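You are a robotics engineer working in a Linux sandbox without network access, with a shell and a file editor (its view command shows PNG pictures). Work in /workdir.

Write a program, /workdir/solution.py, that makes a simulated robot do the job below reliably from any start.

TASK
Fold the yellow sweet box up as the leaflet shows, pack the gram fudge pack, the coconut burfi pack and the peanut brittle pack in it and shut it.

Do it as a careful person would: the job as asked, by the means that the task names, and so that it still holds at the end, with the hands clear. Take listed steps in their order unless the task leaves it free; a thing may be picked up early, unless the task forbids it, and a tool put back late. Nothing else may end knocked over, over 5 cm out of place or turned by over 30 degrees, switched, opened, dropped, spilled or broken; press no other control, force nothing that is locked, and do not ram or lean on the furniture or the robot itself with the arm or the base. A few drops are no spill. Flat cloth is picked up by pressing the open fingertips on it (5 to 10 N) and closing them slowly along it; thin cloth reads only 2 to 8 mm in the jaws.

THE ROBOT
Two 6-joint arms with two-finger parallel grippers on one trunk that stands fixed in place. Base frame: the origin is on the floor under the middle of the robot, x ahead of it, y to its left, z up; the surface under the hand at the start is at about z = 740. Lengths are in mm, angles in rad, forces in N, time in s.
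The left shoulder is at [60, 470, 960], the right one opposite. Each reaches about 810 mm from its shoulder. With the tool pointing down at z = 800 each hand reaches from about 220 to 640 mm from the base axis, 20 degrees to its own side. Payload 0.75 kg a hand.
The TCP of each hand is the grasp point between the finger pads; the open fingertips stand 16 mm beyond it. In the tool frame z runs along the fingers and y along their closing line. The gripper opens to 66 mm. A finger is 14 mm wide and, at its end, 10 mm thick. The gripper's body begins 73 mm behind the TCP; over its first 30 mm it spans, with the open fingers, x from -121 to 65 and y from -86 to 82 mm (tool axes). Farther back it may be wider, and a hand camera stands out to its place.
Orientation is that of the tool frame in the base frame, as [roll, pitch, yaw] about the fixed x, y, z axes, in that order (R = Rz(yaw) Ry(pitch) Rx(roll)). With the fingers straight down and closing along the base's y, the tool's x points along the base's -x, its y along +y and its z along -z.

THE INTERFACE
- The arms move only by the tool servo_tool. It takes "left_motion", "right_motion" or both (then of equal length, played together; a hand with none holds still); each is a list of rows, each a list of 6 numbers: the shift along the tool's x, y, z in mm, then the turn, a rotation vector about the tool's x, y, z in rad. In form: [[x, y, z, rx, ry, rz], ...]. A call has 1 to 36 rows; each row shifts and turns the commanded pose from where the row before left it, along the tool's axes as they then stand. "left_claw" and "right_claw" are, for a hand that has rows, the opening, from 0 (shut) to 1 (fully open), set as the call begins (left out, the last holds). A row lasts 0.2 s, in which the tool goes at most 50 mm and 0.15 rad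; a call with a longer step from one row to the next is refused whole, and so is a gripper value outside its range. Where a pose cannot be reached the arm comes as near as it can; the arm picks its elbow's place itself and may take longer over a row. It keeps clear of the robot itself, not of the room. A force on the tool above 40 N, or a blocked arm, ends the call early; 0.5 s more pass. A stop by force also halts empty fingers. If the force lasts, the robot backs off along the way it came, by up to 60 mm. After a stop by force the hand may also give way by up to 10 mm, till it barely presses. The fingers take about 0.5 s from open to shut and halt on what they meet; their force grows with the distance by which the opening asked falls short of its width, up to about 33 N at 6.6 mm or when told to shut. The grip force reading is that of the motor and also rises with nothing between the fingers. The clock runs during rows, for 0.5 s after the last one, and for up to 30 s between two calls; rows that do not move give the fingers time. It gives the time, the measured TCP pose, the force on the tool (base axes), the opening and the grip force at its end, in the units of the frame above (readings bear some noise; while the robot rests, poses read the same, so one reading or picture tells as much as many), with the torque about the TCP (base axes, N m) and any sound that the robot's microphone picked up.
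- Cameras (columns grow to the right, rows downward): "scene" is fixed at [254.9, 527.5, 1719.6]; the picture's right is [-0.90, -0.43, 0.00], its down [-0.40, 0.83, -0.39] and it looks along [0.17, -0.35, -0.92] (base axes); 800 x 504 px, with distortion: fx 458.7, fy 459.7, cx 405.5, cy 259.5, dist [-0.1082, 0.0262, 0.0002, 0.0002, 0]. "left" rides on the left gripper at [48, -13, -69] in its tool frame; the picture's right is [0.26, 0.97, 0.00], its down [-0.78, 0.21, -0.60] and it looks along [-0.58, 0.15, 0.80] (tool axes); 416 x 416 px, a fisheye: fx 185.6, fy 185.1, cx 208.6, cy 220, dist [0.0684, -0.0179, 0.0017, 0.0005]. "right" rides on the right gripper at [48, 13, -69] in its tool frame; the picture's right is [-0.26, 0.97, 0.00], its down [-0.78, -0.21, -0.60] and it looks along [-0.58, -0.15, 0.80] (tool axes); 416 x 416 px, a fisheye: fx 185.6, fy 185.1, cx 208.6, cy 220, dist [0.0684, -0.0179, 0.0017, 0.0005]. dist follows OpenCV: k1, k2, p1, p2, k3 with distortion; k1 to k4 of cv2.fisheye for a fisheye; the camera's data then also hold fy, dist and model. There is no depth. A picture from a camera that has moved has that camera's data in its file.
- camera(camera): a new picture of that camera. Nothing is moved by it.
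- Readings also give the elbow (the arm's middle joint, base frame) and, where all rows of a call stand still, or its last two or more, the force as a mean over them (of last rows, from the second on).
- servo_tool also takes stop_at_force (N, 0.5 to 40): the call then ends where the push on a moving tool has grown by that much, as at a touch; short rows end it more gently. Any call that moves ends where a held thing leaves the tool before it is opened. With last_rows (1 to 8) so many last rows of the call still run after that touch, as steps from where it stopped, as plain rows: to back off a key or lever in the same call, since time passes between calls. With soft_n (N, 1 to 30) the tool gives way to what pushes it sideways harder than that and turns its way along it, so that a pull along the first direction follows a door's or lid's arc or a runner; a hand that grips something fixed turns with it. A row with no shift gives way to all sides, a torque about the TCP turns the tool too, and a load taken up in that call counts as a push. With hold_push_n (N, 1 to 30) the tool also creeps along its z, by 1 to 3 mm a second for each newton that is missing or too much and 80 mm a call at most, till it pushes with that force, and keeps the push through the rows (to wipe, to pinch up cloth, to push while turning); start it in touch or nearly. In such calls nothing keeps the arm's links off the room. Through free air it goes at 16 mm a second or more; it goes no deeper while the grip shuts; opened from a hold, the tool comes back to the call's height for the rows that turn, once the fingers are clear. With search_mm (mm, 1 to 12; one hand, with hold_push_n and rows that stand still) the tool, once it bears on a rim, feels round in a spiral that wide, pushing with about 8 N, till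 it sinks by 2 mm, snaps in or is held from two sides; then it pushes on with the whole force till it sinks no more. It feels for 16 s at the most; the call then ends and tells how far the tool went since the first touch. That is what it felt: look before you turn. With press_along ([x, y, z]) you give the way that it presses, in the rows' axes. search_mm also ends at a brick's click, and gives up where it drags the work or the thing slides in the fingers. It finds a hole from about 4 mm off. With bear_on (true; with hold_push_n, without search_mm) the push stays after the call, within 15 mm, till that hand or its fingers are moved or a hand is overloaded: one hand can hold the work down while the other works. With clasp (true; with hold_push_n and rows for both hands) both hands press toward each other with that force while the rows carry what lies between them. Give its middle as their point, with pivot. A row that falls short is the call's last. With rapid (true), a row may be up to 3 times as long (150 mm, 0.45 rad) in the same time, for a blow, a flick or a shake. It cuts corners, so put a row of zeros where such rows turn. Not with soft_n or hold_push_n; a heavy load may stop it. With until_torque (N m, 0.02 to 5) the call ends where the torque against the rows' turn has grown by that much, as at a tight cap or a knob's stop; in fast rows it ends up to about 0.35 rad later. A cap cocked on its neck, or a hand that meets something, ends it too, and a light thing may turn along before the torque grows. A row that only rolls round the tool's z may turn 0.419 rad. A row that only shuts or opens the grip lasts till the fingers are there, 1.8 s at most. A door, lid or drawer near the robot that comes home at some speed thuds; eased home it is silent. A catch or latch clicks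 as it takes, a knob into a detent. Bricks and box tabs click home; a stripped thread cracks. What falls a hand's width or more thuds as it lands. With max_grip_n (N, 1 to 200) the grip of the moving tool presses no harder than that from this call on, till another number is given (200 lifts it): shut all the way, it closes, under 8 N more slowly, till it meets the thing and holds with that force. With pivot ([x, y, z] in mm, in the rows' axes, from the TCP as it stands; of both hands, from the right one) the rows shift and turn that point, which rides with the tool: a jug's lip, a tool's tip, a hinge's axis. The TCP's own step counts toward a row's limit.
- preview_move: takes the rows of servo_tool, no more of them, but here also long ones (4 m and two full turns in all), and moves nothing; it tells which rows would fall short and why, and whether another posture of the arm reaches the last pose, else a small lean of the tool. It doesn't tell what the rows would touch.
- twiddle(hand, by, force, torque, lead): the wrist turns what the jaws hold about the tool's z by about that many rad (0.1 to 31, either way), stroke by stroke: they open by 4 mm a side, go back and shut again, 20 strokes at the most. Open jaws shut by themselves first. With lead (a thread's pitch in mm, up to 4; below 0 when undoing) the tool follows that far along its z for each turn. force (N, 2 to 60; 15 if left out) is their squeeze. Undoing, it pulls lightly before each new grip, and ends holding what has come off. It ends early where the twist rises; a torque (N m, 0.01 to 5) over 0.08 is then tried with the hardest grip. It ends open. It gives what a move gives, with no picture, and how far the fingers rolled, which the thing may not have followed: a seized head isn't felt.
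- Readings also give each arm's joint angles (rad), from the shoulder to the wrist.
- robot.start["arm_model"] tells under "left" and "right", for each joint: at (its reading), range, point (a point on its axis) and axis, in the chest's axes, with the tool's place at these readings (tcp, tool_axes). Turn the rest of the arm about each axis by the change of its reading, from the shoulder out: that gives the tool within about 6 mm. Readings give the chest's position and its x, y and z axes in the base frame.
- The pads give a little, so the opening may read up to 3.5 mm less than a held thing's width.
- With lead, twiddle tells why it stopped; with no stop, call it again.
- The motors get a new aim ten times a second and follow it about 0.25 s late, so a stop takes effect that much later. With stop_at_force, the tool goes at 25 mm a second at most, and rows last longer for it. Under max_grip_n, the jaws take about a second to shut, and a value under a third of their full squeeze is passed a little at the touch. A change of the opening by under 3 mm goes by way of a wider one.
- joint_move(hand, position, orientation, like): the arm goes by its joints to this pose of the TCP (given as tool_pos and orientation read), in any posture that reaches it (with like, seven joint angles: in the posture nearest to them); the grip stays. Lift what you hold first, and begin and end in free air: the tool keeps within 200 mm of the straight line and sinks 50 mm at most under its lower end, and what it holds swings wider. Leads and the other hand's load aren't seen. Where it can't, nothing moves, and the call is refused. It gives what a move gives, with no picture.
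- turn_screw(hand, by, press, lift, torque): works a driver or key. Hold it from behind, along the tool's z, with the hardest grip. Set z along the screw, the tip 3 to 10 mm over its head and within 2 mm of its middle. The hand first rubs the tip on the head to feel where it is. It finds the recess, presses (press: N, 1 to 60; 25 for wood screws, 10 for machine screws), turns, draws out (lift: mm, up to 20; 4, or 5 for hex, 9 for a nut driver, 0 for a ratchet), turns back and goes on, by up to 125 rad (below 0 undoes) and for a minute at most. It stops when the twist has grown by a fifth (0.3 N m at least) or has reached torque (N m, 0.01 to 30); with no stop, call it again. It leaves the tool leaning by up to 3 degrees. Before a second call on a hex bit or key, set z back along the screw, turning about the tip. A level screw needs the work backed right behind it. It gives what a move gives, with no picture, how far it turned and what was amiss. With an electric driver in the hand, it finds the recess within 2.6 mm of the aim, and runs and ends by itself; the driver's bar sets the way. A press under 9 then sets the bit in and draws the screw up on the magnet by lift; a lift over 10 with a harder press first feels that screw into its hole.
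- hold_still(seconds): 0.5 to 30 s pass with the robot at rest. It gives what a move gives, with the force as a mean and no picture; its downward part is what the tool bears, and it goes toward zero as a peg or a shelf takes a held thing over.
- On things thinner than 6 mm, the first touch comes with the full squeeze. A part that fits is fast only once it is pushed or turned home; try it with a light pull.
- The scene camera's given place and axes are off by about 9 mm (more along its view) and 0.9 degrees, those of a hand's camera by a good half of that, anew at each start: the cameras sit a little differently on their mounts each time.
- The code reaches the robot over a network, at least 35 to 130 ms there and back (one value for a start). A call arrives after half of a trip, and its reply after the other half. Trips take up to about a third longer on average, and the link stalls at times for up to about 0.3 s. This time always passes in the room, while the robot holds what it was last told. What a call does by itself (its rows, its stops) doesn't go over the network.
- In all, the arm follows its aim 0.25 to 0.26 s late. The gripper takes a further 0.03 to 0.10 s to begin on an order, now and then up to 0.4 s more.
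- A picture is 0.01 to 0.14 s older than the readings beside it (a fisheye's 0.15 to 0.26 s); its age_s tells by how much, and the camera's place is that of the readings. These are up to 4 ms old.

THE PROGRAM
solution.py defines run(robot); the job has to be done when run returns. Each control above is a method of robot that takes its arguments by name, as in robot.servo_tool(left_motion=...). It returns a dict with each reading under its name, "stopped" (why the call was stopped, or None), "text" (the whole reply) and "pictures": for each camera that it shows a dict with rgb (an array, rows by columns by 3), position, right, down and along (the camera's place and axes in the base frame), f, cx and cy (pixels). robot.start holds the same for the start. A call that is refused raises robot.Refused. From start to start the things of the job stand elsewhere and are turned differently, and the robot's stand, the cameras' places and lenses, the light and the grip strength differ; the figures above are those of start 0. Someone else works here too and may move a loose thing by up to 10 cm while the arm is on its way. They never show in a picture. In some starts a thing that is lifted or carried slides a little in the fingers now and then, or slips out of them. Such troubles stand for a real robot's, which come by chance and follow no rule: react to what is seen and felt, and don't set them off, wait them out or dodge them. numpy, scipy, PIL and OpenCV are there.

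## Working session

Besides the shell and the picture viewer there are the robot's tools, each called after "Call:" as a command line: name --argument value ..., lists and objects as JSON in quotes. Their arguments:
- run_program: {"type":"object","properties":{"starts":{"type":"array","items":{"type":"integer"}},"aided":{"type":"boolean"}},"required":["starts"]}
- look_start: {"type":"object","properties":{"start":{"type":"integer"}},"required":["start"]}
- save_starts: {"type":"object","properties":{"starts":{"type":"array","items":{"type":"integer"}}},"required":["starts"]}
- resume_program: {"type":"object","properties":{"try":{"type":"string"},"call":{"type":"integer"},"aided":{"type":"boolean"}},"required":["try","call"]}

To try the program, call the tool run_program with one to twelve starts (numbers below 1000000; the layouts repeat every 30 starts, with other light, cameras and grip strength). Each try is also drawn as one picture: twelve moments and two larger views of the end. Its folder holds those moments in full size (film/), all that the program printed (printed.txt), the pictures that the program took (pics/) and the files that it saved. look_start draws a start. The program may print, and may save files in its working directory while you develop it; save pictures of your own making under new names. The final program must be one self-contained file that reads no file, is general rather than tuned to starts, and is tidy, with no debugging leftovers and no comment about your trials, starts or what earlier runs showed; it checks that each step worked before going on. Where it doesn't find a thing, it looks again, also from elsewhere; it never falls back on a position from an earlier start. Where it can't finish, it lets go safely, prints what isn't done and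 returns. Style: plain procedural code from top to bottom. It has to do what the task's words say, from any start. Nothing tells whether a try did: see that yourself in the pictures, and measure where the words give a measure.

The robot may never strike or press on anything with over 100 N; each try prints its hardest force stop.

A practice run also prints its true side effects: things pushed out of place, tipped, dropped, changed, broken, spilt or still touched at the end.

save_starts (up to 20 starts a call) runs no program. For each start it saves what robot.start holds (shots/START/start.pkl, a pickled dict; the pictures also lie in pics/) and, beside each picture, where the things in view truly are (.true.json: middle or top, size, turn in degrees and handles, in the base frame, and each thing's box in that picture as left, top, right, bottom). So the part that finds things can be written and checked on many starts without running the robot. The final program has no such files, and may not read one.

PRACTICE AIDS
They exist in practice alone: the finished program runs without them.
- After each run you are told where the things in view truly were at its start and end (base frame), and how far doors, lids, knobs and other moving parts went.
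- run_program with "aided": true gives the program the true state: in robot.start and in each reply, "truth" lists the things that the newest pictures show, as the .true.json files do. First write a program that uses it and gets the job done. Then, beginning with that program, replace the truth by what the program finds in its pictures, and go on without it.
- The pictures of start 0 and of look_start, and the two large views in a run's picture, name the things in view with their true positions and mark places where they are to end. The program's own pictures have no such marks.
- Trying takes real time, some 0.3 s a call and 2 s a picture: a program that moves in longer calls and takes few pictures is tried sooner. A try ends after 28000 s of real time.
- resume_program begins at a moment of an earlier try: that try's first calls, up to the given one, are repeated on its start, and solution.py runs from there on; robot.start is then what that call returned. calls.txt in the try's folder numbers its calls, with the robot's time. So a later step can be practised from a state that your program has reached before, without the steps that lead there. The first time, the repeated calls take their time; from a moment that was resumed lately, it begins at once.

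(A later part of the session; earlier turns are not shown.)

```bash
cd /workdir && cat src/a_arm.py
```

```text
"""Folds the yellow sweet box, packs the three sweet packs in it and shuts it.

Lengths are in mm. Poses are 4 x 4 matrices. The box frame has its origin in the
middle of the box's floor, x to the right and y toward the lid.
"""
from itertools import product

import cv2
import numpy as np
from scipy.ndimage import map_coordinates
from scipy.optimize import least_squares
from scipy.spatial.transform import Rotation, Slerp

TABLE = 740.0
HANDS = ("left", "right")
SIDE = {"left": -1.0, "right": 1.0}
UP = np.array([0.0, 0.0, 1.0])

UPPER_ARM, ELBOW_OFFSET, FOREARM, HAND_LENGTH = 300.0, 59.55, 300.0, 199.7
JOINT_LOW = np.array([-3.0, -1.8, 0.3, -3.0, 0.15, -3.0])
JOINT_HIGH = np.array([3.0, 1.18, 3.05, 3.0, 2.15, 3.0])
JOINT_STIFFNESS = np.array([43.0, 265.0, 227.0, 10.4, 37.0, 10.4])
JOINT_LAG = np.radians([0.15, 1.1, 0.27, 0.15, 0.22, 0.15])
TIP, PAD, OPENING = 16.0, 10.0, 66.0

world = {}


class Trouble(Exception):
    """A step did not work and cannot be put right."""


# ---------------------------------------------------------------- geometry

def unit(v):
    v = np.asarray(v, float)
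    return v / np.linalg.norm(v)


def sind(degrees):
    return np.sin(np.radians(degrees))


def cosd(degrees):
    return np.cos(np.radians(degrees))


def wrap(degrees):
    return (degrees + 180.0) % 360.0 - 180.0


def rot_y(a):
    c, s = np.cos(a), np.sin(a)
    return np.array([[c, 0, s], [0, 1, 0], [-s, 0, c]])


def rot_z(a):
    c, s = np.cos(a), np.sin(a)
    return np.array([[c, -s, 0], [s, c, 0], [0, 0, 1]])


def rotation(vector):
    return cv2.Rodrigues(np.asarray(vector, float))[0]


def rotation_vector(matrix):
    return Rotation.from_matrix(matrix).as_rotvec()


def pose(position=(0, 0, 0), axes=np.eye(3)):
    result = np.eye(4)
    result[:3, :3], result[:3, 3] = axes, position
    return result


def inverse(p):
    return pose(-p[:3, :3].T @ p[:3, 3], p[:3, :3].T)


def apply(p, points):
    return np.asarray(points, float) @ p[:3, :3].T + p[:3, 3]


def turn_about(point, axis, degrees):
    axes = rotation(unit(axis) * np.radians(degrees))
    return pose(point - axes @ np.asarray(point, float), axes)


def flat_pose(x, y, yaw, z=TABLE):
    return pose((x, y, z), rot_z(np.radians(yaw)))


def yaw_of(p):
    return np.degrees(np.arctan2(p[1, 0], p[0, 0]))


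def tool_axes(along, closing):
    z = unit(along)
    y = unit(closing - z * (np.asarray(closing, float) @ z))
    return np.column_stack([np.cross(y, z), y, z])


def leaning(heading, tilt):
    """The direction that points down, tilted toward a heading."""
    return np.array([cosd(heading) * sind(tilt), sind(heading) * sind(tilt), -cosd(tilt)])


def tool_at(point, axes, spot=(0, 0, TIP)):
    """The tool pose that puts a spot of the tool on a point."""
    return pose(np.asarray(point, float) - axes @ np.asarray(spot, float), axes)


def raised(p, height):
    return pose(UP * height) @ p


# ---------------------------------------------------------------- the arms

def arm_points(hand, q):
    """The tool pose, the elbow and the wrist for these joint angles."""
    axes = rot_z(SIDE[hand] * q[0]) @ rot_y(q[1])
    elbow = world["shoulder"][hand] + axes @ [ELBOW_OFFSET, 0, UPPER_ARM]
    axes = axes @ rot_y(q[2])
    wrist = elbow + axes[:, 2] * FOREARM
    axes = axes @ rot_z(SIDE[hand] * q[3]) @ rot_y(q[4]) @ rot_z(SIDE[hand] * q[5])
    return pose(wrist + axes[:, 2] * HAND_LENGTH, axes), elbow, wrist


def forward(hand, q):
    return arm_points(hand, q)[0]


def joints_for(hand, p):
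    """The joint angles for a tool pose; beyond reach, those of the stretched arm."""
    wrist = p[:3, 3] - p[:3, 2] * HAND_LENGTH - world["shoulder"][hand]
    upper, skew = np.hypot(ELBOW_OFFSET, UPPER_ARM), np.arctan2(ELBOW_OFFSET, UPPER_ARM)
    bend = np.arccos(np.clip((wrist @ wrist - upper ** 2 - FOREARM ** 2) / (2 * upper * FOREARM), -1, 1))
    heading = np.arctan2(wrist[1], wrist[0])
    lift = (np.arctan2(np.hypot(wrist[0], wrist[1]), wrist[2]) - skew
            - np.arctan2(FOREARM * np.sin(bend), upper + FOREARM * np.cos(bend)))
    m = (rot_z(heading) @ rot_y(lift + bend + skew)).T @ p[:3, :3]
    s = SIDE[hand]
    return np.array([s * heading, lift, bend + skew, s * np.arctan2(m[1, 2], m[0, 2]),
                     np.arccos(np.clip(m[2, 2], -1, 1)), s * np.arctan2(m[2, 1], -m[2, 0])])


def room_in_joints(hand, poses):
    """How far (rad) the joints stay from their ends through these poses; below 0 they are out of reach."""
    q = np.array([joints_for(hand, p) for p in poses]) - world["offset"][hand]
    if np.any(np.abs(np.diff(q, axis=0)) > np.pi):
        return -1.0
    return min((q - JOINT_LOW).min(), (JOINT_HIGH - q).min())


def jacobian(hand, q):
    """The tool's shift (m) and turn per joint angle."""
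    here = forward(hand, q)
    columns = []
    for step in 1e-5 * np.eye(6):
        there = forward(hand, q + step)
        spin = there[:3, :3] @ here[:3, :3].T
        columns.append(np.r_[(there[:3, 3] - here[:3, 3]) / 1000, spin[2, 1], spin[0, 2], spin[1, 0]] / 1e-5)
    return np.array(columns).T


def read_pose(hand):
    reply = world["reply"]
    return pose(reply[hand + "_tool_pos"], Rotation.from_euler("xyz", reply[hand + "_orientation"]).as_matrix())


def read_joints(hand):
    coarse = np.delete(world["reply"][hand + "_joint angles"], 2)
    fine = joints_for(hand, read_pose(hand))
    return fine if np.abs(fine - coarse).max() < 0.02 else coarse


def true_joints(hand):
    return read_joints(hand) + world["offset"][hand]


def true_pose(hand):
    return forward(hand, true_joints(hand))


def aimed_pose(hand):
    return forward(hand, world["aim"][hand])


def gap(hand):
    return world["reply"][hand + "_finger_gap"]


def friction_and_sag(hand, q):
    """How far each joint lags behind its command, and how far the weight pulls it."""
    tool, elbow, wrist = arm_points(hand, q)
    out = rot_z(SIDE[hand] * q[0])[:, 0]
    levers = (np.array([elbow, wrist, tool[:3, 3]]) - world["shoulder"][hand]) @ out
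    load = levers @ [0.0092, 0.0092, 0.004]
    return JOINT_LAG, np.radians([0, 0.2 * load - 0.95, 0.1, 0, 0, 0])


def start_arms(robot):
    start = robot.start
    world.update(robot=robot, reply=start, clicks=0, pinned={})
    world["shoulder"] = {h: np.array(start["arm_model"][h]["point"][1]) + [0, 0, 960] for h in HANDS}
    for key in ("offset", "lead", "trim"):
        world[key] = {h: np.zeros(6) for h in HANDS}
    world["push"] = {h: np.zeros(3) for h in HANDS}
    world["spot"] = {h: np.zeros(3) for h in HANDS}
    world["aim"] = {h: read_joints(h) for h in HANDS}
    world["command"] = {h: read_pose(h) for h in HANDS}


def between(a, b, count):
    turns = Slerp([0, 1], Rotation.from_matrix([a[:3, :3], b[:3, :3]]))
    return [pose(a[:3, 3] + (b[:3, 3] - a[:3, 3]) * t, turns(t).as_matrix())
            for t in np.arange(1, count + 1) / count]


def steps_between(a, b, step, turn):
    angle = np.linalg.norm(rotation_vector(a[:3, :3].T @ b[:3, :3]))
    return max(1, int(np.ceil(max(np.linalg.norm(b[:3, 3] - a[:3, 3]) / step, angle / turn) - 1e-6)))


def joint_path(hand, poses, step=25.0, turn=0.1):
    """Joint angles along straight lines through the poses."""
    way = [aimed_pose(hand)]
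    for goal in poses:
        way += between(way[-1], goal, steps_between(way[-1], goal, step, turn))
    if len(way) > 1 and room_in_joints(hand, way[1:]) < 0:
        raise Trouble(f"the {hand} arm cannot reach where it is needed")
    return [joints_for(hand, p) for p in way[1:]]


def spring_for(hand, q, force):
    """How far the joints give way when the hand presses with this force at its spot of contact."""
    lever = forward(hand, q)[:3, :3] @ world["spot"][hand] / 1000
    return jacobian(hand, q).T @ np.r_[force, np.cross(lever, force)] / JOINT_STIFFNESS


def command_for(hand, q):
    """The pose to command so that the soft joints come to q and press with the hand's push."""
    lag, sag = friction_and_sag(hand, q)
    world["lead"][hand] = np.clip(world["lead"][hand] + 12 * (q - world["aim"][hand]), -lag, lag)
    world["aim"][hand] = q
    spring = spring_for(hand, q, world["push"][hand])
    return forward(hand, q - world["offset"][hand] + world["lead"][hand] + world["trim"][hand] + spring - sag)


def play(paths, grips=None, parts=1, carrying=False, **options):
    """Plays joint paths, one entry a row. Returns False if they were cut short."""
    count = max(len(path) for path in paths.values())
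    rows = {hand: [] for hand in paths}
    for i in range(count):
        goals = {h: command_for(h, path[min(i, len(path) - 1)]) for h, path in paths.items()}
        pieces = max(parts, *(steps_between(world["command"][h], goals[h], 48.0, 0.145) for h in paths))
        for hand in paths:
            for p in between(world["command"][hand], goals[hand], pieces):
                step = inverse(world["command"][hand]) @ p
                rows[hand].append(np.r_[step[:3, 3], rotation_vector(step[:3, :3])].tolist())
                world["command"][hand] = p
    for first in range(0, max(len(r) for r in rows.values()), 36):
        call = {hand + "_motion": rows[hand][first:first + 36] for hand in paths}
        for hand, width in (grips or {}).items():
            call[hand + "_claw"] = float(np.clip(width / OPENING, 0, 1))
        note(world["robot"].servo_tool(**call, **options))
        if world["reply"]["stopped"] or any("out of reach" in key for key in world["reply"]):
            return recover(paths, grips, carrying)
    return True


def note(reply):
    world["reply"] = reply
    world["clicks"] += str(reply.get("heard", "")).count("click")


def recover(paths, grips, carrying):
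    """A stop leaves both hands slack. A hand that was not at fault presses again, and after a harmless stop all goes on."""
    why = str(world["reply"]["stopped"])
    world["command"] = {hand: read_pose(hand) for hand in HANDS}
    idle = [hand for hand in HANDS if hand not in paths]
    overloaded = [hand for hand in idle if hand + " hand" in why and np.linalg.norm(world["push"][hand]) > 8]
    for hand in overloaded:
        world["push"][hand] = 0.8 * world["push"][hand]
    if overloaded or ("left the tool" in why and not carrying):
        return play({hand: rest_of(hand, paths.get(hand, [world["aim"][hand]])) for hand in HANDS}, grips, 3, carrying)
    for hand in HANDS:
        if hand in paths or not world["push"][hand].any():
            world["aim"][hand] = true_joints(hand)
            world["lead"][hand], world["trim"][hand], world["push"][hand] = np.zeros(6), np.zeros(6), np.zeros(3)
    for hand in idle:
        if world["push"][hand].any():
            play({hand: [world["aim"][hand]]}, parts=6)
    return False


def rest_of(hand, path):
    return path[np.linalg.norm(np.array(path) - true_joints(hand), axis=1).argmin():]


def move(hand, *poses, grip=None, step=25.0, turn=0.1, wait=0, **options):
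    """Moves a hand along straight lines; the grip (mm) is set as the move begins."""
    path = joint_path(hand, poses, step, turn) or [world["aim"][hand]]
    return play({hand: path + [path[-1]] * wait}, None if grip is None else {hand: grip}, **options)


def pause(seconds):
    note(world["robot"].hold_still(seconds=seconds))


def set_grip(hand, width, wait=2, **options):
    return move(hand, grip=width, wait=wait, **options)


def press(hand, force, spot=None):
    """Leans the hand on what it touches with this force (N, base axes) at a spot of the tool."""
    q, before = world["aim"][hand], world["push"][hand]
    if spot is not None:
        world["spot"][hand] = np.asarray(spot, float)
    change = np.asarray(force, float) - before
    world["lead"][hand] = np.clip(world["lead"][hand] + 6 * spring_for(hand, q, change), -JOINT_LAG, JOINT_LAG)
    world["push"][hand] = np.asarray(force, float)
    return play({hand: [q]}, parts=int(np.linalg.norm(change) / 4) + 2)


def settle(hand, tolerance=1.2, tries=3):
    """Trims the command until the hand, in free air, stands where it is aimed."""
    for _ in range(tries):
        q = world["aim"][hand]
        miss = q - true_joints(hand)
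        effect = jacobian(hand, q) * miss
        if np.linalg.norm(effect[:3].sum(1)) * 1000 < tolerance and np.linalg.norm(effect[3:].sum(1)) < 0.008:
            return
        matters = np.maximum(np.linalg.norm(effect[:3], axis=0) * 1000, np.abs(miss) * 120) > 0.4 * tolerance
        lead = np.where(matters, np.sign(miss) * friction_and_sag(hand, q)[0], world["lead"][hand])
        onward = matters & (lead * world["lead"][hand] > 0)
        trim = world["trim"][hand] + np.where(onward, miss, np.where(matters, 0.5 * miss, 0))
        world["trim"][hand], world["lead"][hand] = np.clip(trim, -0.1, 0.1), lead
        move(hand)


def swing_path(hand, goal):
    """A path that is straight in the joints."""
    if room_in_joints(hand, [goal]) < 0:
        raise Trouble(f"the {hand} arm cannot reach where it is needed")
    q, target = world["aim"][hand], joints_for(hand, goal)
    count = int(max(np.abs(target - q).max() / 0.11, np.linalg.norm(goal[:3, 3] - aimed_pose(hand)[:3, 3]) / 32)) + 1
    world["trim"][hand] = np.zeros(6)
    return [q + (target - q) * (i + 1) / count for i in range(count)]


def swing(hand, goal, grip=None, carrying=False):
    return play({hand: swing_path(hand, goal)}, None if grip is None else {hand: grip}, carrying=carrying)
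```

```bash
cd /workdir && cat src/b_cam.py src/c_survey.py src/d_box.py
```

```text
# ---------------------------------------------------------------- cameras

def given_camera(picture):
    axes = np.column_stack([picture["right"], picture["down"], picture["along"]])
    return pose(picture["position"], Rotation.from_matrix(axes).as_matrix())


def project(picture, camera, points):
    q = (np.asarray(points, float) - camera[:3, 3]) @ camera[:3, :3]
    k = picture["dist"]
    if picture["model"] == "fisheye":
        radius = np.hypot(q[..., 0], q[..., 1]) + 1e-9
        t = np.minimum(np.arctan2(radius, q[..., 2]), 1.7)
        scale = t * (1 + t ** 2 * (k[0] + t ** 2 * (k[1] + t ** 2 * (k[2] + t ** 2 * k[3])))) / radius
        x, y = q[..., 0] * scale, q[..., 1] * scale
    else:
        depth = np.maximum(q[..., 2], 1e-3)
        a, b = q[..., 0] / depth, q[..., 1] / depth
        r2 = np.minimum(a * a + b * b, 3.0)
        scale = 1 + r2 * (k[0] + r2 * (k[1] + r2 * k[4]))
        x = a * scale + 2 * k[2] * a * b + k[3] * (r2 + 2 * a * a)
        y = b * scale + k[2] * (r2 + 2 * b * b) + 2 * k[3] * a * b
    return np.stack([picture["f"] * x + picture["cx"], picture["fy"] * y + picture["cy"]], -1)


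def sample(image, pixels):
    return map_coordinates(image, [pixels[..., 1], pixels[..., 0]], order=1)


def yellowness(rgb):
    """About 1 on the card and 0 on the table, whatever the light."""
    red, green, blue = np.moveaxis(rgb, -1, 0)
    return np.clip(7 * (2 * green - red - blue) / (red + green + blue + 20), 0, 1) * (green < 1.12 * red)


def card_votes(rgb):
    """1 on the card, -1 on what is clearly not card, 0 on the dark robot."""
    return np.where(yellowness(rgb) > 0.45, 1, np.where(rgb.max(-1) > 80, -1, 0)).astype(np.float32)


def prepare(picture, name):
    """Adds to a picture what the searches need, and the arms' readings at that moment."""
    rgb = cv2.GaussianBlur(picture["rgb"].astype(np.float32), (0, 0), 0.7)
    return dict(picture, name=name, smooth=rgb, bright=rgb.max(-1), yellow=yellowness(rgb),
                joints={h: read_joints(h) for h in HANDS})


def look(name):
    if name in HANDS:
        pause(0.5)
    return prepare(world["robot"].camera(camera=name)["pictures"][name], name)


def camera_of(picture):
    name = picture["name"]
    if name == "scene":
        return world["mount"][name]
    return forward(name, picture["joints"][name] + world["offset"][name]) @ world["mount"][name]


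def nudged(p, change):
    return pose(p[:3, 3] + change[:3], rotation(change[3:6]) @ p[:3, :3])


def image_normals(picture, camera, points, tangents, outward):
    """The pixels of edge points and the edges' outward normals in the picture."""
    pixels = project(picture, camera, points)
    along = project(picture, camera, points + 0.5 * tangents) - pixels
    normals = np.stack([along[:, 1], -along[:, 0]], -1) / (np.linalg.norm(along, axis=1, keepdims=True) + 1e-9)
    sign = ((project(picture, camera, points + 0.5 * outward) - pixels) * normals).sum(1)
    return pixels, normals * np.where(sign < 0, -1, 1)[:, None]


def peaks(response, places):
    """The place and height of each row's maximum, and whether it is a true peak."""
    k = np.clip(response.argmax(1), 1, response.shape[1] - 2)
    a, b, c = (response[np.arange(len(k)), k + d] for d in (-1, 0, 1))
    shift = np.clip(0.5 * (a - c) / (a - 2 * b + c - 1e-9), -1, 1) * (places[1] - places[0])
    return places[k] + shift, b, (b >= a) & (b >= c) & (a > 0) & (c > 0)


def top_view(picture, image, xs, ys, height=TABLE):
    """An image made from a picture, resampled on a level grid; rows follow xs and columns ys."""
    grid = np.stack(np.meshgrid(xs, ys, [height], indexing="ij"), -1)[:, :, 0]
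    pixels = project(picture, camera_of(picture), grid).astype(np.float32)
    return cv2.remap(image, pixels[..., 0], pixels[..., 1], cv2.INTER_LINEAR)


def match_shape(view, xs, ys, corners, yaws):
    """The x, y and yaw at which a flat shape best covers the high values of a top view, and a score up to 1."""
    cell = xs[1] - xs[0]
    half, best = int(np.linalg.norm(corners, axis=1).max() / cell) + 5, (0, 0, 0, -1)
    for yaw in yaws:
        turned = corners @ rot_z(np.radians(yaw))[:2, :2].T / cell + half
        shape = cv2.fillPoly(np.zeros((2 * half + 1, 2 * half + 1), np.float32),
                             [np.round(turned[:, ::-1]).astype(np.int32)], 1)
        template = 2 * shape - cv2.dilate(shape, np.ones((9, 9)))
        scores = cv2.matchTemplate(np.pad(view, half), template, cv2.TM_CCORR) / shape.sum()
        row, column = np.unravel_index(scores.argmax(), scores.shape)
        best = max(best, (xs[row], ys[column], yaw, scores.max()), key=lambda b: b[3])
    return best


def climb(score, state, steps):
    """Changes a state's x, y and yaw in ever smaller steps for as long as the score grows."""
    best = score(state)
    for size in steps:
        moves = [sign * size * axis for axis in np.eye(len(state))[:3] * [[1], [1], [0.5]] for sign in (1, -1)]
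        for _ in range(15):
            value, k = max((score(state + move), k) for k, move in enumerate(moves))
            if value <= best:
                break
            best, state = value, state + moves[k]
    return state


# ---------------------------------------------------------------- calibration

CARD = 1.6
HALF_OUTLINE = np.array([
    (10, -133.2), (94, -133.2), (94, -131.7), (128, -129.5), (151.2, -114.5), (151.2, -66), (151.5, -62.2),
    (169.5, -62.2), (169.5, -59), (245.7, -56), (245.7, -44), (247.6, -43), (247.6, -20), (245.7, -19),
    (245.7, 19), (247.6, 20), (247.6, 43), (245.7, 44), (245.7, 56), (169.5, 59), (169.5, 62.2), (151.5, 62.2),
    (151.2, 66), (151.2, 115), (128, 130), (98, 132), (98, 137), (110, 141.5), (126.5, 153.5), (151.9, 185),
    (151.9, 226), (87.5, 249), (87.5, 254), (83.7, 254), (83.7, 300), (79.5, 310.5), (73.5, 316.5), (63, 321.2),
    (0, 321.2)])
OUTLINE = np.vstack([HALF_OUTLINE, HALF_OUTLINE[-2::-1] * [-1, 1]])


def edge_samples(corners, spacing=6.0):
    """Points, tangents and outward normals along a counterclockwise chain of corners."""
    points, tangents = [], []
    for a, b in zip(corners[:-1], corners[1:]):
        length = np.linalg.norm(b - a)
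        count = max(1, int((length - 3) / spacing)) if length > 7 else 0
        for i in range(count):
            tangents.append(np.r_[(b - a) / length, 0])
            points.append(np.r_[a, 0] + tangents[-1] * (1.5 + (length - 3) * (i + 0.5) / count))
    points, tangents = np.reshape(points, (-1, 3)), np.reshape(tangents, (-1, 3))
    return points, tangents, np.cross(tangents, UP)


def outline_edges(picture, camera, box, reach):
    """Finds the flat blank's outline within reach (pixels) of where it is expected."""
    points, tangents, outward = edge_samples(OUTLINE)
    points = points + UP * CARD
    pixels, normals = image_normals(picture, camera, apply(box, points), tangents @ box[:3, :3].T,
                                    outward @ box[:3, :3].T)
    places = np.arange(-reach - 2, reach + 2.01, 0.5)
    scan = pixels[:, None] + normals[:, None] * places[:, None]
    yellow, bright = sample(picture["yellow"], scan), sample(picture["bright"], scan)
    alike = np.minimum(bright[:, :-4], bright[:, 4:]) > 0.5 * np.maximum(bright[:, :-4], bright[:, 4:])
    fall = (yellow[:, :-4] - yellow[:, 4:]) * alike
    shift, height, good = peaks(fall, places[2:-2])
    good &= height > 0.25
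    return points[good], (pixels + normals * shift[:, None])[good], normals[good]


def edge_misses(picture, camera, points, pixels, normals):
    return ((project(picture, camera, points) - pixels) * normals).sum(1)


def camera_on_blank(picture, box, reaches):
    """The camera pose that best lays the blank's outline on the picture, and the edges found."""
    guess, change = camera_of(picture), np.zeros(6)
    scale = np.array([20, 20, 20, 0.07, 0.07, 0.07])
    for reach in reaches:
        points, pixels, normals = outline_edges(picture, nudged(guess, change * scale), box, reach)

        def misses(x):
            return np.r_[edge_misses(picture, nudged(guess, x * scale), apply(box, points), pixels, normals), x]

        change = least_squares(misses, change, loss="cauchy", f_scale=max(0.5, reach / 4)).x
    return (points, pixels, normals), np.abs(misses(change)[:-6])


def finger_edges(hand, opening):
    """Points, tangents and outward directions on the outline of the two fingertips."""
    points, tangents, outward = [], [], []
    for side in (-1, 1):
        far = side * SIDE[hand] > 0
        front, back = np.array([8.56, side * opening / 2, TIP]), np.array([-1.76, side * opening / 2, TIP])
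        inside = np.array([3, side * (opening / 2 + 2), 0])
        lines = [(front, unit(back - front), np.linspace(2, 8, 6)),
                 (back, np.array([-0.099 if far else -0.211, 0, -1]), np.linspace(2, 18, 10)),
                 (front, np.array([0.244 if far else 0.218, side * 0.35, -1]), np.linspace(2, 18, 10))]
        for origin, direction, places in lines:
            for t in places:
                points.append(origin + direction * t)
                tangents.append(direction)
                outward.append(unit(points[-1] - inside))
    return np.array(points), np.array(tangents), np.array(outward)


def find_fingers(picture, mount):
    """Finds the open fingertips in a hand's picture; they show how its camera sits."""
    points, tangents, outward = finger_edges(picture["name"], OPENING)
    normals = image_normals(picture, mount, points, tangents, outward)[1]
    red = picture["smooth"][..., 0]
    shifts = np.stack(np.meshgrid(*[np.arange(-13, 13.1)] * 3), -1).reshape(-1, 3)
    pixels = project(picture, mount, points - shifts[:, None])
    contrast = np.log((sample(red, pixels + 2 * normals) + 25) / (sample(red, pixels - 2 * normals) + 25))
    shift = shifts[np.clip(contrast, -0.5, 0.5).mean(1).argmax()]
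    for reach in (4, 2, 2):
        pixels, places = project(picture, mount, points - shift), np.arange(-reach - 1, reach + 1.01, 0.25)
        scan = sample(red, pixels[:, None] + normals[:, None] * places[:, None])
        rise = scan[:, 8:] - scan[:, :-8]
        weight = np.maximum(rise - 0.5 * rise.max(1, keepdims=True), 0) + 1e-9
        pixels = pixels + normals * ((weight * places[4:-4]).sum(1) / weight.sum(1))[:, None]
        good = rise.max(1) > 12
        shift = least_squares(lambda x: np.r_[edge_misses(picture, mount, points - x, pixels, normals) * good, x / 20],
                              shift, loss="cauchy", f_scale=0.5).x
    return shift, (points[good], pixels[good], normals[good])


def find_blank(pictures):
    """Searches the whole table for the flat blank. Returns x, y, yaw and a score up to 1."""
    xs, ys = np.arange(0, 900, 4.0), np.arange(-250, 800, 4.0)
    votes = sum(top_view(picture, card_votes(picture["smooth"]), xs, ys) for picture in pictures)
    return match_shape(np.clip(votes, -1, 1), xs, ys, OUTLINE, range(-180, 180, 3))


def calibrate(pictures, fingers):
    """Fits the joints' offsets, the cameras' mounts and the blank's place to pictures of the flat blank.

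    Returns the camera's name for each picture that fits well."""
    place, mounts = np.array(world["place"]), world["given"]
    scale = np.r_[[20, 20, 5], [0.035] * 12, ([5] * 3 + [0.007] * 3) * 2, [8] * 3 + [0.012] * 3]

    def adopt(x):
        x = x * scale
        world["place"] = place + x[:3]
        world["offset"] = {"left": x[3:9], "right": x[9:15]}
        world["mount"] = {name: nudged(mounts[name], x[i:i + 6])
                          for name, i in (("left", 15), ("right", 21), ("scene", 27))}
        return flat_pose(*world["place"])

    def misses(x):
        box = adopt(x)
        parts = [edge_misses(p, camera_of(p), apply(box, e[0]), e[1], e[2]) for p, e in views]
        parts += [edge_misses(p, world["mount"][p["name"]], *e) for p, e in fingers]
        return np.concatenate(parts + [x])

    views = []
    for picture in pictures:
        edges, miss = camera_on_blank(picture, flat_pose(*place), (24, 16, 10, 6, 4, 2.5))
        if np.sum(miss < 0.7) > max(35, 0.6 * len(miss)):
            views.append((picture, edges))
    x = least_squares(misses, np.zeros(len(scale)), loss="soft_l1", max_nfev=25).x
    for reach in (4, 2):
        box = adopt(x)
        views = [(p, outline_edges(p, camera_of(p), box, reach)) for p in pictures]
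        x = least_squares(misses, x, loss="cauchy", f_scale=0.6, max_nfev=15).x
    box = adopt(x)
    return [p["name"] for p, e in views if np.sum(np.abs(edge_misses(p, camera_of(p), apply(box, e[0]), *e[1:])) < 1) > 35]


# ---------------------------------------------------------------- looking round

PARK = {"left": (250, 640, 980), "right": (330, -200, 980)}


def downward(hand, position, tilt=0.0):
    """The tool pose at a position with the fingers down, tilted away from the shoulder."""
    heading = heading_from(hand, position)
    return pose(position, tool_axes(leaning(heading, tilt), leaning(heading + 90, 90)))


def heading_from(hand, point):
    return np.degrees(np.arctan2(*(np.asarray(point)[:2] - world["shoulder"][hand][:2])[::-1]))


def distance_from(hand, point):
    return np.linalg.norm(np.asarray(point)[:2] - world["shoulder"][hand][:2])


def park(hand):
    swing(hand, downward(hand, PARK[hand]), grip=OPENING)


def survey_poses(hand, count):
    """Poses that differ widely in every joint and from which the hand's camera sees the blank."""
    middle = apply(flat_pose(*world["place"]), (0, 40, 0))
    low, high = {"left": ((290, -150, 110), (500, 170, 190)), "right": ((280, -330, 120), (450, -60, 190))}[hand]
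    random, options = np.random.default_rng(0), []
    while len(options) < 150:
        position = random.uniform(low, high) + [0, middle[1], TABLE]
        along = leaning(random.uniform(0, 360), random.uniform(0, 40 if hand == "left" else 50))
        p = pose(position, tool_axes(along, leaning(random.uniform(0, 360), 90)))
        q = joints_for(hand, p)
        tool, _, wrist = arm_points(hand, q)
        camera = p @ world["mount"][hand]
        if (np.allclose(tool, p, atol=0.01) and np.all(q > JOINT_LOW + 0.1) and np.all(q < JOINT_HIGH - 0.1)
                and q[4] > 0.3 and abs(q[3]) < 1.1 and abs(q[5]) < 1.9 and 230 < wrist[0] < 580
                and apply(p, (-121, 0, -100))[0] < 570 and unit(middle - camera[:3, 3]) @ camera[:3, 2] > 0.85):
            options.append(q)
    options, chosen = np.array(options), [world["aim"][hand]]
    spread = options.std(0)
    for _ in range(count):
        distances = np.linalg.norm((options[:, None] - np.array(chosen)) / spread, axis=2).min(1)
        chosen.append(options[distances.argmax()])
    return [forward(hand, q) for q in sorted(chosen[1:], key=lambda q: q[5])]


def search_blank(pictures):
    """Finds the flat blank; where these pictures do not show it, looks from above with the left hand."""
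    for position in (None, (380, 330, 1080), (430, 200, 1080)):
        if position:
            swing("left", downward("left", position))
            pictures = [look("left"), look("scene")]
        *place, score = find_blank(pictures)
        if score > 0.6:
            return np.array(place)
    raise Trouble("the flat box was not found")


def leaflet_foot(pictures):
    """The x at which the white leaflet stands on the table, behind the blank."""
    xs, feet = np.arange(560, 840, 1.0), []
    for picture in pictures:
        blue = np.log(top_view(picture, picture["smooth"], xs, np.arange(20, 380, 4.0))[..., 2] + 10)
        step = np.median(blue[8:] - blue[:-8], axis=1)
        first = np.argmax(step > 0.5 * step.max())
        if step.max() > 0.35:
            feet.append(xs[first + step[first:first + 12].argmax() + 4])
    return np.median(feet) if feet else np.inf


def leaflet_gap(points):
    """How far these points stay in front of the leaflet, which leans back."""
    return np.min(world["leaflet"] + 0.55 * (points[:, 2] - TABLE) - points[:, 0])


def basket_edge(pictures):
    """The y at which the blue basket begins, on the left of the blank."""
    ys, edges = np.arange(500, 900, 2.0), []
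    for picture in pictures:
        red, _, blue = np.moveaxis(top_view(picture, picture["smooth"], np.arange(330, 520, 4.0), ys), -1, 0)
        on_basket = ys[np.mean(blue > 1.5 * red + 8, axis=0) > 0.5]
        if len(on_basket) > 7:
            edges.append(on_basket[0])
    return np.percentile(edges, 20) if edges else np.inf


def survey():
    """Finds the blank, looks at it from many sides and so learns where hands and cameras truly are."""
    start = {name: prepare(picture, name) for name, picture in world["robot"].start["pictures"].items()}
    world["given"] = {h: inverse(read_pose(h)) @ given_camera(start[h]) for h in HANDS}
    world["given"]["scene"] = given_camera(start["scene"])
    world["mount"], fingers = dict(world["given"]), []
    for hand in HANDS:
        shift, edges = find_fingers(start[hand], world["given"][hand])
        world["mount"][hand] = pose(shift) @ world["given"][hand]
        fingers.append((start[hand], edges))
    for _ in range(3):
        swing("left", downward("left", (370, 380, 1070)))
        pictures = [look("left")]
        play({hand: swing_path(hand, downward(hand, PARK[hand])) for hand in HANDS})
        pictures.append(look("scene"))
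        world["place"] = search_blank(pictures)
        for hand, count in (("left", 8), ("right", 6)):
            for p in survey_poses(hand, count):
                swing(hand, p)
                pictures.append(look(hand))
            park(hand)
        if card_has_moved(pictures[1], look("scene")):
            continue
        fits = calibrate(pictures, fingers)
        if all(fits.count(hand) >= 4 for hand in HANDS):
            world["aim"] = {hand: true_joints(hand) for hand in HANDS}
            world.update(box=flat_pose(*world["place"]), fold=dict(FLAT), locked=set(CREASES),
                         leaflet=leaflet_foot(pictures), basket=basket_edge(pictures))
            return
    raise Trouble("the cameras could not be matched with the flat box")


def card_has_moved(before, after):
    """Whether the card has moved between two pictures of the scene camera."""
    votes = [top_view(p, card_votes(p["smooth"]), np.arange(100, 800, 3.0), np.arange(-100, 700, 3.0)) for p in (before, after)]
    return np.sum(cv2.erode(np.uint8(votes[0] * votes[1] < -0.9), np.ones((2, 2)))) > 60


# ---------------------------------------------------------------- the box as a chain of panels

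def side_panels(side, s):
    corners = {
        "outer": [(97, -62.2), (169.5, -62.2), (169.5, 62.2), (97, 62.2)],
        "top": [(169.5, -59), (175.3, -59), (175.3, 59), (169.5, 59)],
        "inner": [(175.3, -59), (245.7, -56), (245.7, 56), (175.3, 59)],
        "front ear": [(94.1, -131.7), (128, -129.5), (151.2, -114.5), (151.2, -66), (94.1, -63.5)],
        "back ear": [(94.1, 63.5), (151.2, 66), (151.2, 115), (128, 130), (94.1, 132)],
        "wing": [(87.5, 137), (98, 137), (110, 141.5), (126.5, 153.5), (151.9, 185), (151.9, 226), (87.5, 249)]}
    parents = {"outer": "floor", "top": side + " outer", "inner": side + " top", "front ear": "front",
               "back ear": "back", "wing": "lid"}
    return {side + " " + name: (parents[name], (s * points[0][0], 0), (s, 0), np.array(points)[::s] * [s, 1])
            for name, points in corners.items()}


# name: parent, a point of the crease, the way the flat panel points from it, corners on the flat blank
PANELS = {
    "floor": (None, (0, 0), (1, 0), np.array([(-97, -61), (97, -61), (97, 61), (-97, 61)])),
    "front": ("floor", (0, -61), (0, -1), np.array([(-94.1, -133.2), (94.1, -133.2), (94.1, -61), (-94.1, -61)])),
    "back": ("floor", (0, 61), (0, 1), np.array([(-94.1, 61), (94.1, 61), (94.1, 133.8), (-94.1, 133.8)])),
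    "lid": ("back", (0, 133.8), (0, 1), np.array([(-87.5, 133.8), (87.5, 133.8), (87.5, 253.6), (-87.5, 253.6)])),
    "tuck": ("lid", (0, 253.6), (0, 1), np.array([
        (-83.7, 253.6), (83.7, 253.6), (83.7, 300), (79.5, 310.5), (73.5, 316.5), (63, 321.2), (-63, 321.2),
        (-73.5, 316.5), (-79.5, 310.5), (-83.7, 300)])),
    **side_panels("left", -1), **side_panels("right", 1)}


NAMES = list(PANELS)
CREASES = NAMES[1:]
FLAT = dict.fromkeys(CREASES, 0.0)
PARENTS = [NAMES.index(PANELS[name][0]) for name in CREASES]
QUARTER_TURNS = np.array([[turn_about(np.r_[point, CARD / 2], (out[1], -out[0], 0), a) for a in (90, -90)]
                          for _, point, out, _ in map(PANELS.get, CREASES)])


def panel_poses(box, angles):
    """For each panel, the pose that takes it from the flat blank to where it is."""
    angles, (plus, minus) = np.reshape(angles, (-1, 1, 1)), np.moveaxis(QUARTER_TURNS, 1, 0)
    turns = cosd(angles) * np.eye(4) + sind(angles) * (plus - minus) / 2 + (1 - cosd(angles)) * (plus + minus) / 2
    poses = [box]
    for parent, turn in zip(PARENTS, turns):
        poses.append(poses[parent] @ turn)
    return np.array(poses)


def crease(name, along=0.0, **folds):
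    """A frame on a crease: x the way the unfolded panel points, z to its inner side.

    It lies at the blank's coordinate along; folds replace the angles last seen."""
    parent, point, out, _ = PANELS[name]
    point, out = np.r_[point + along * np.abs(out[::-1]), CARD / 2], np.r_[out, 0.0]
    frame = pose(point, np.column_stack([out, np.cross(UP, out), UP]))
    return panel_poses(world["box"], [folds.get(n, world["fold"][n]) for n in CREASES])[NAMES.index(parent)] @ frame


def folded(frame, degrees):
    return frame @ pose(axes=rot_y(-np.radians(degrees)))
```

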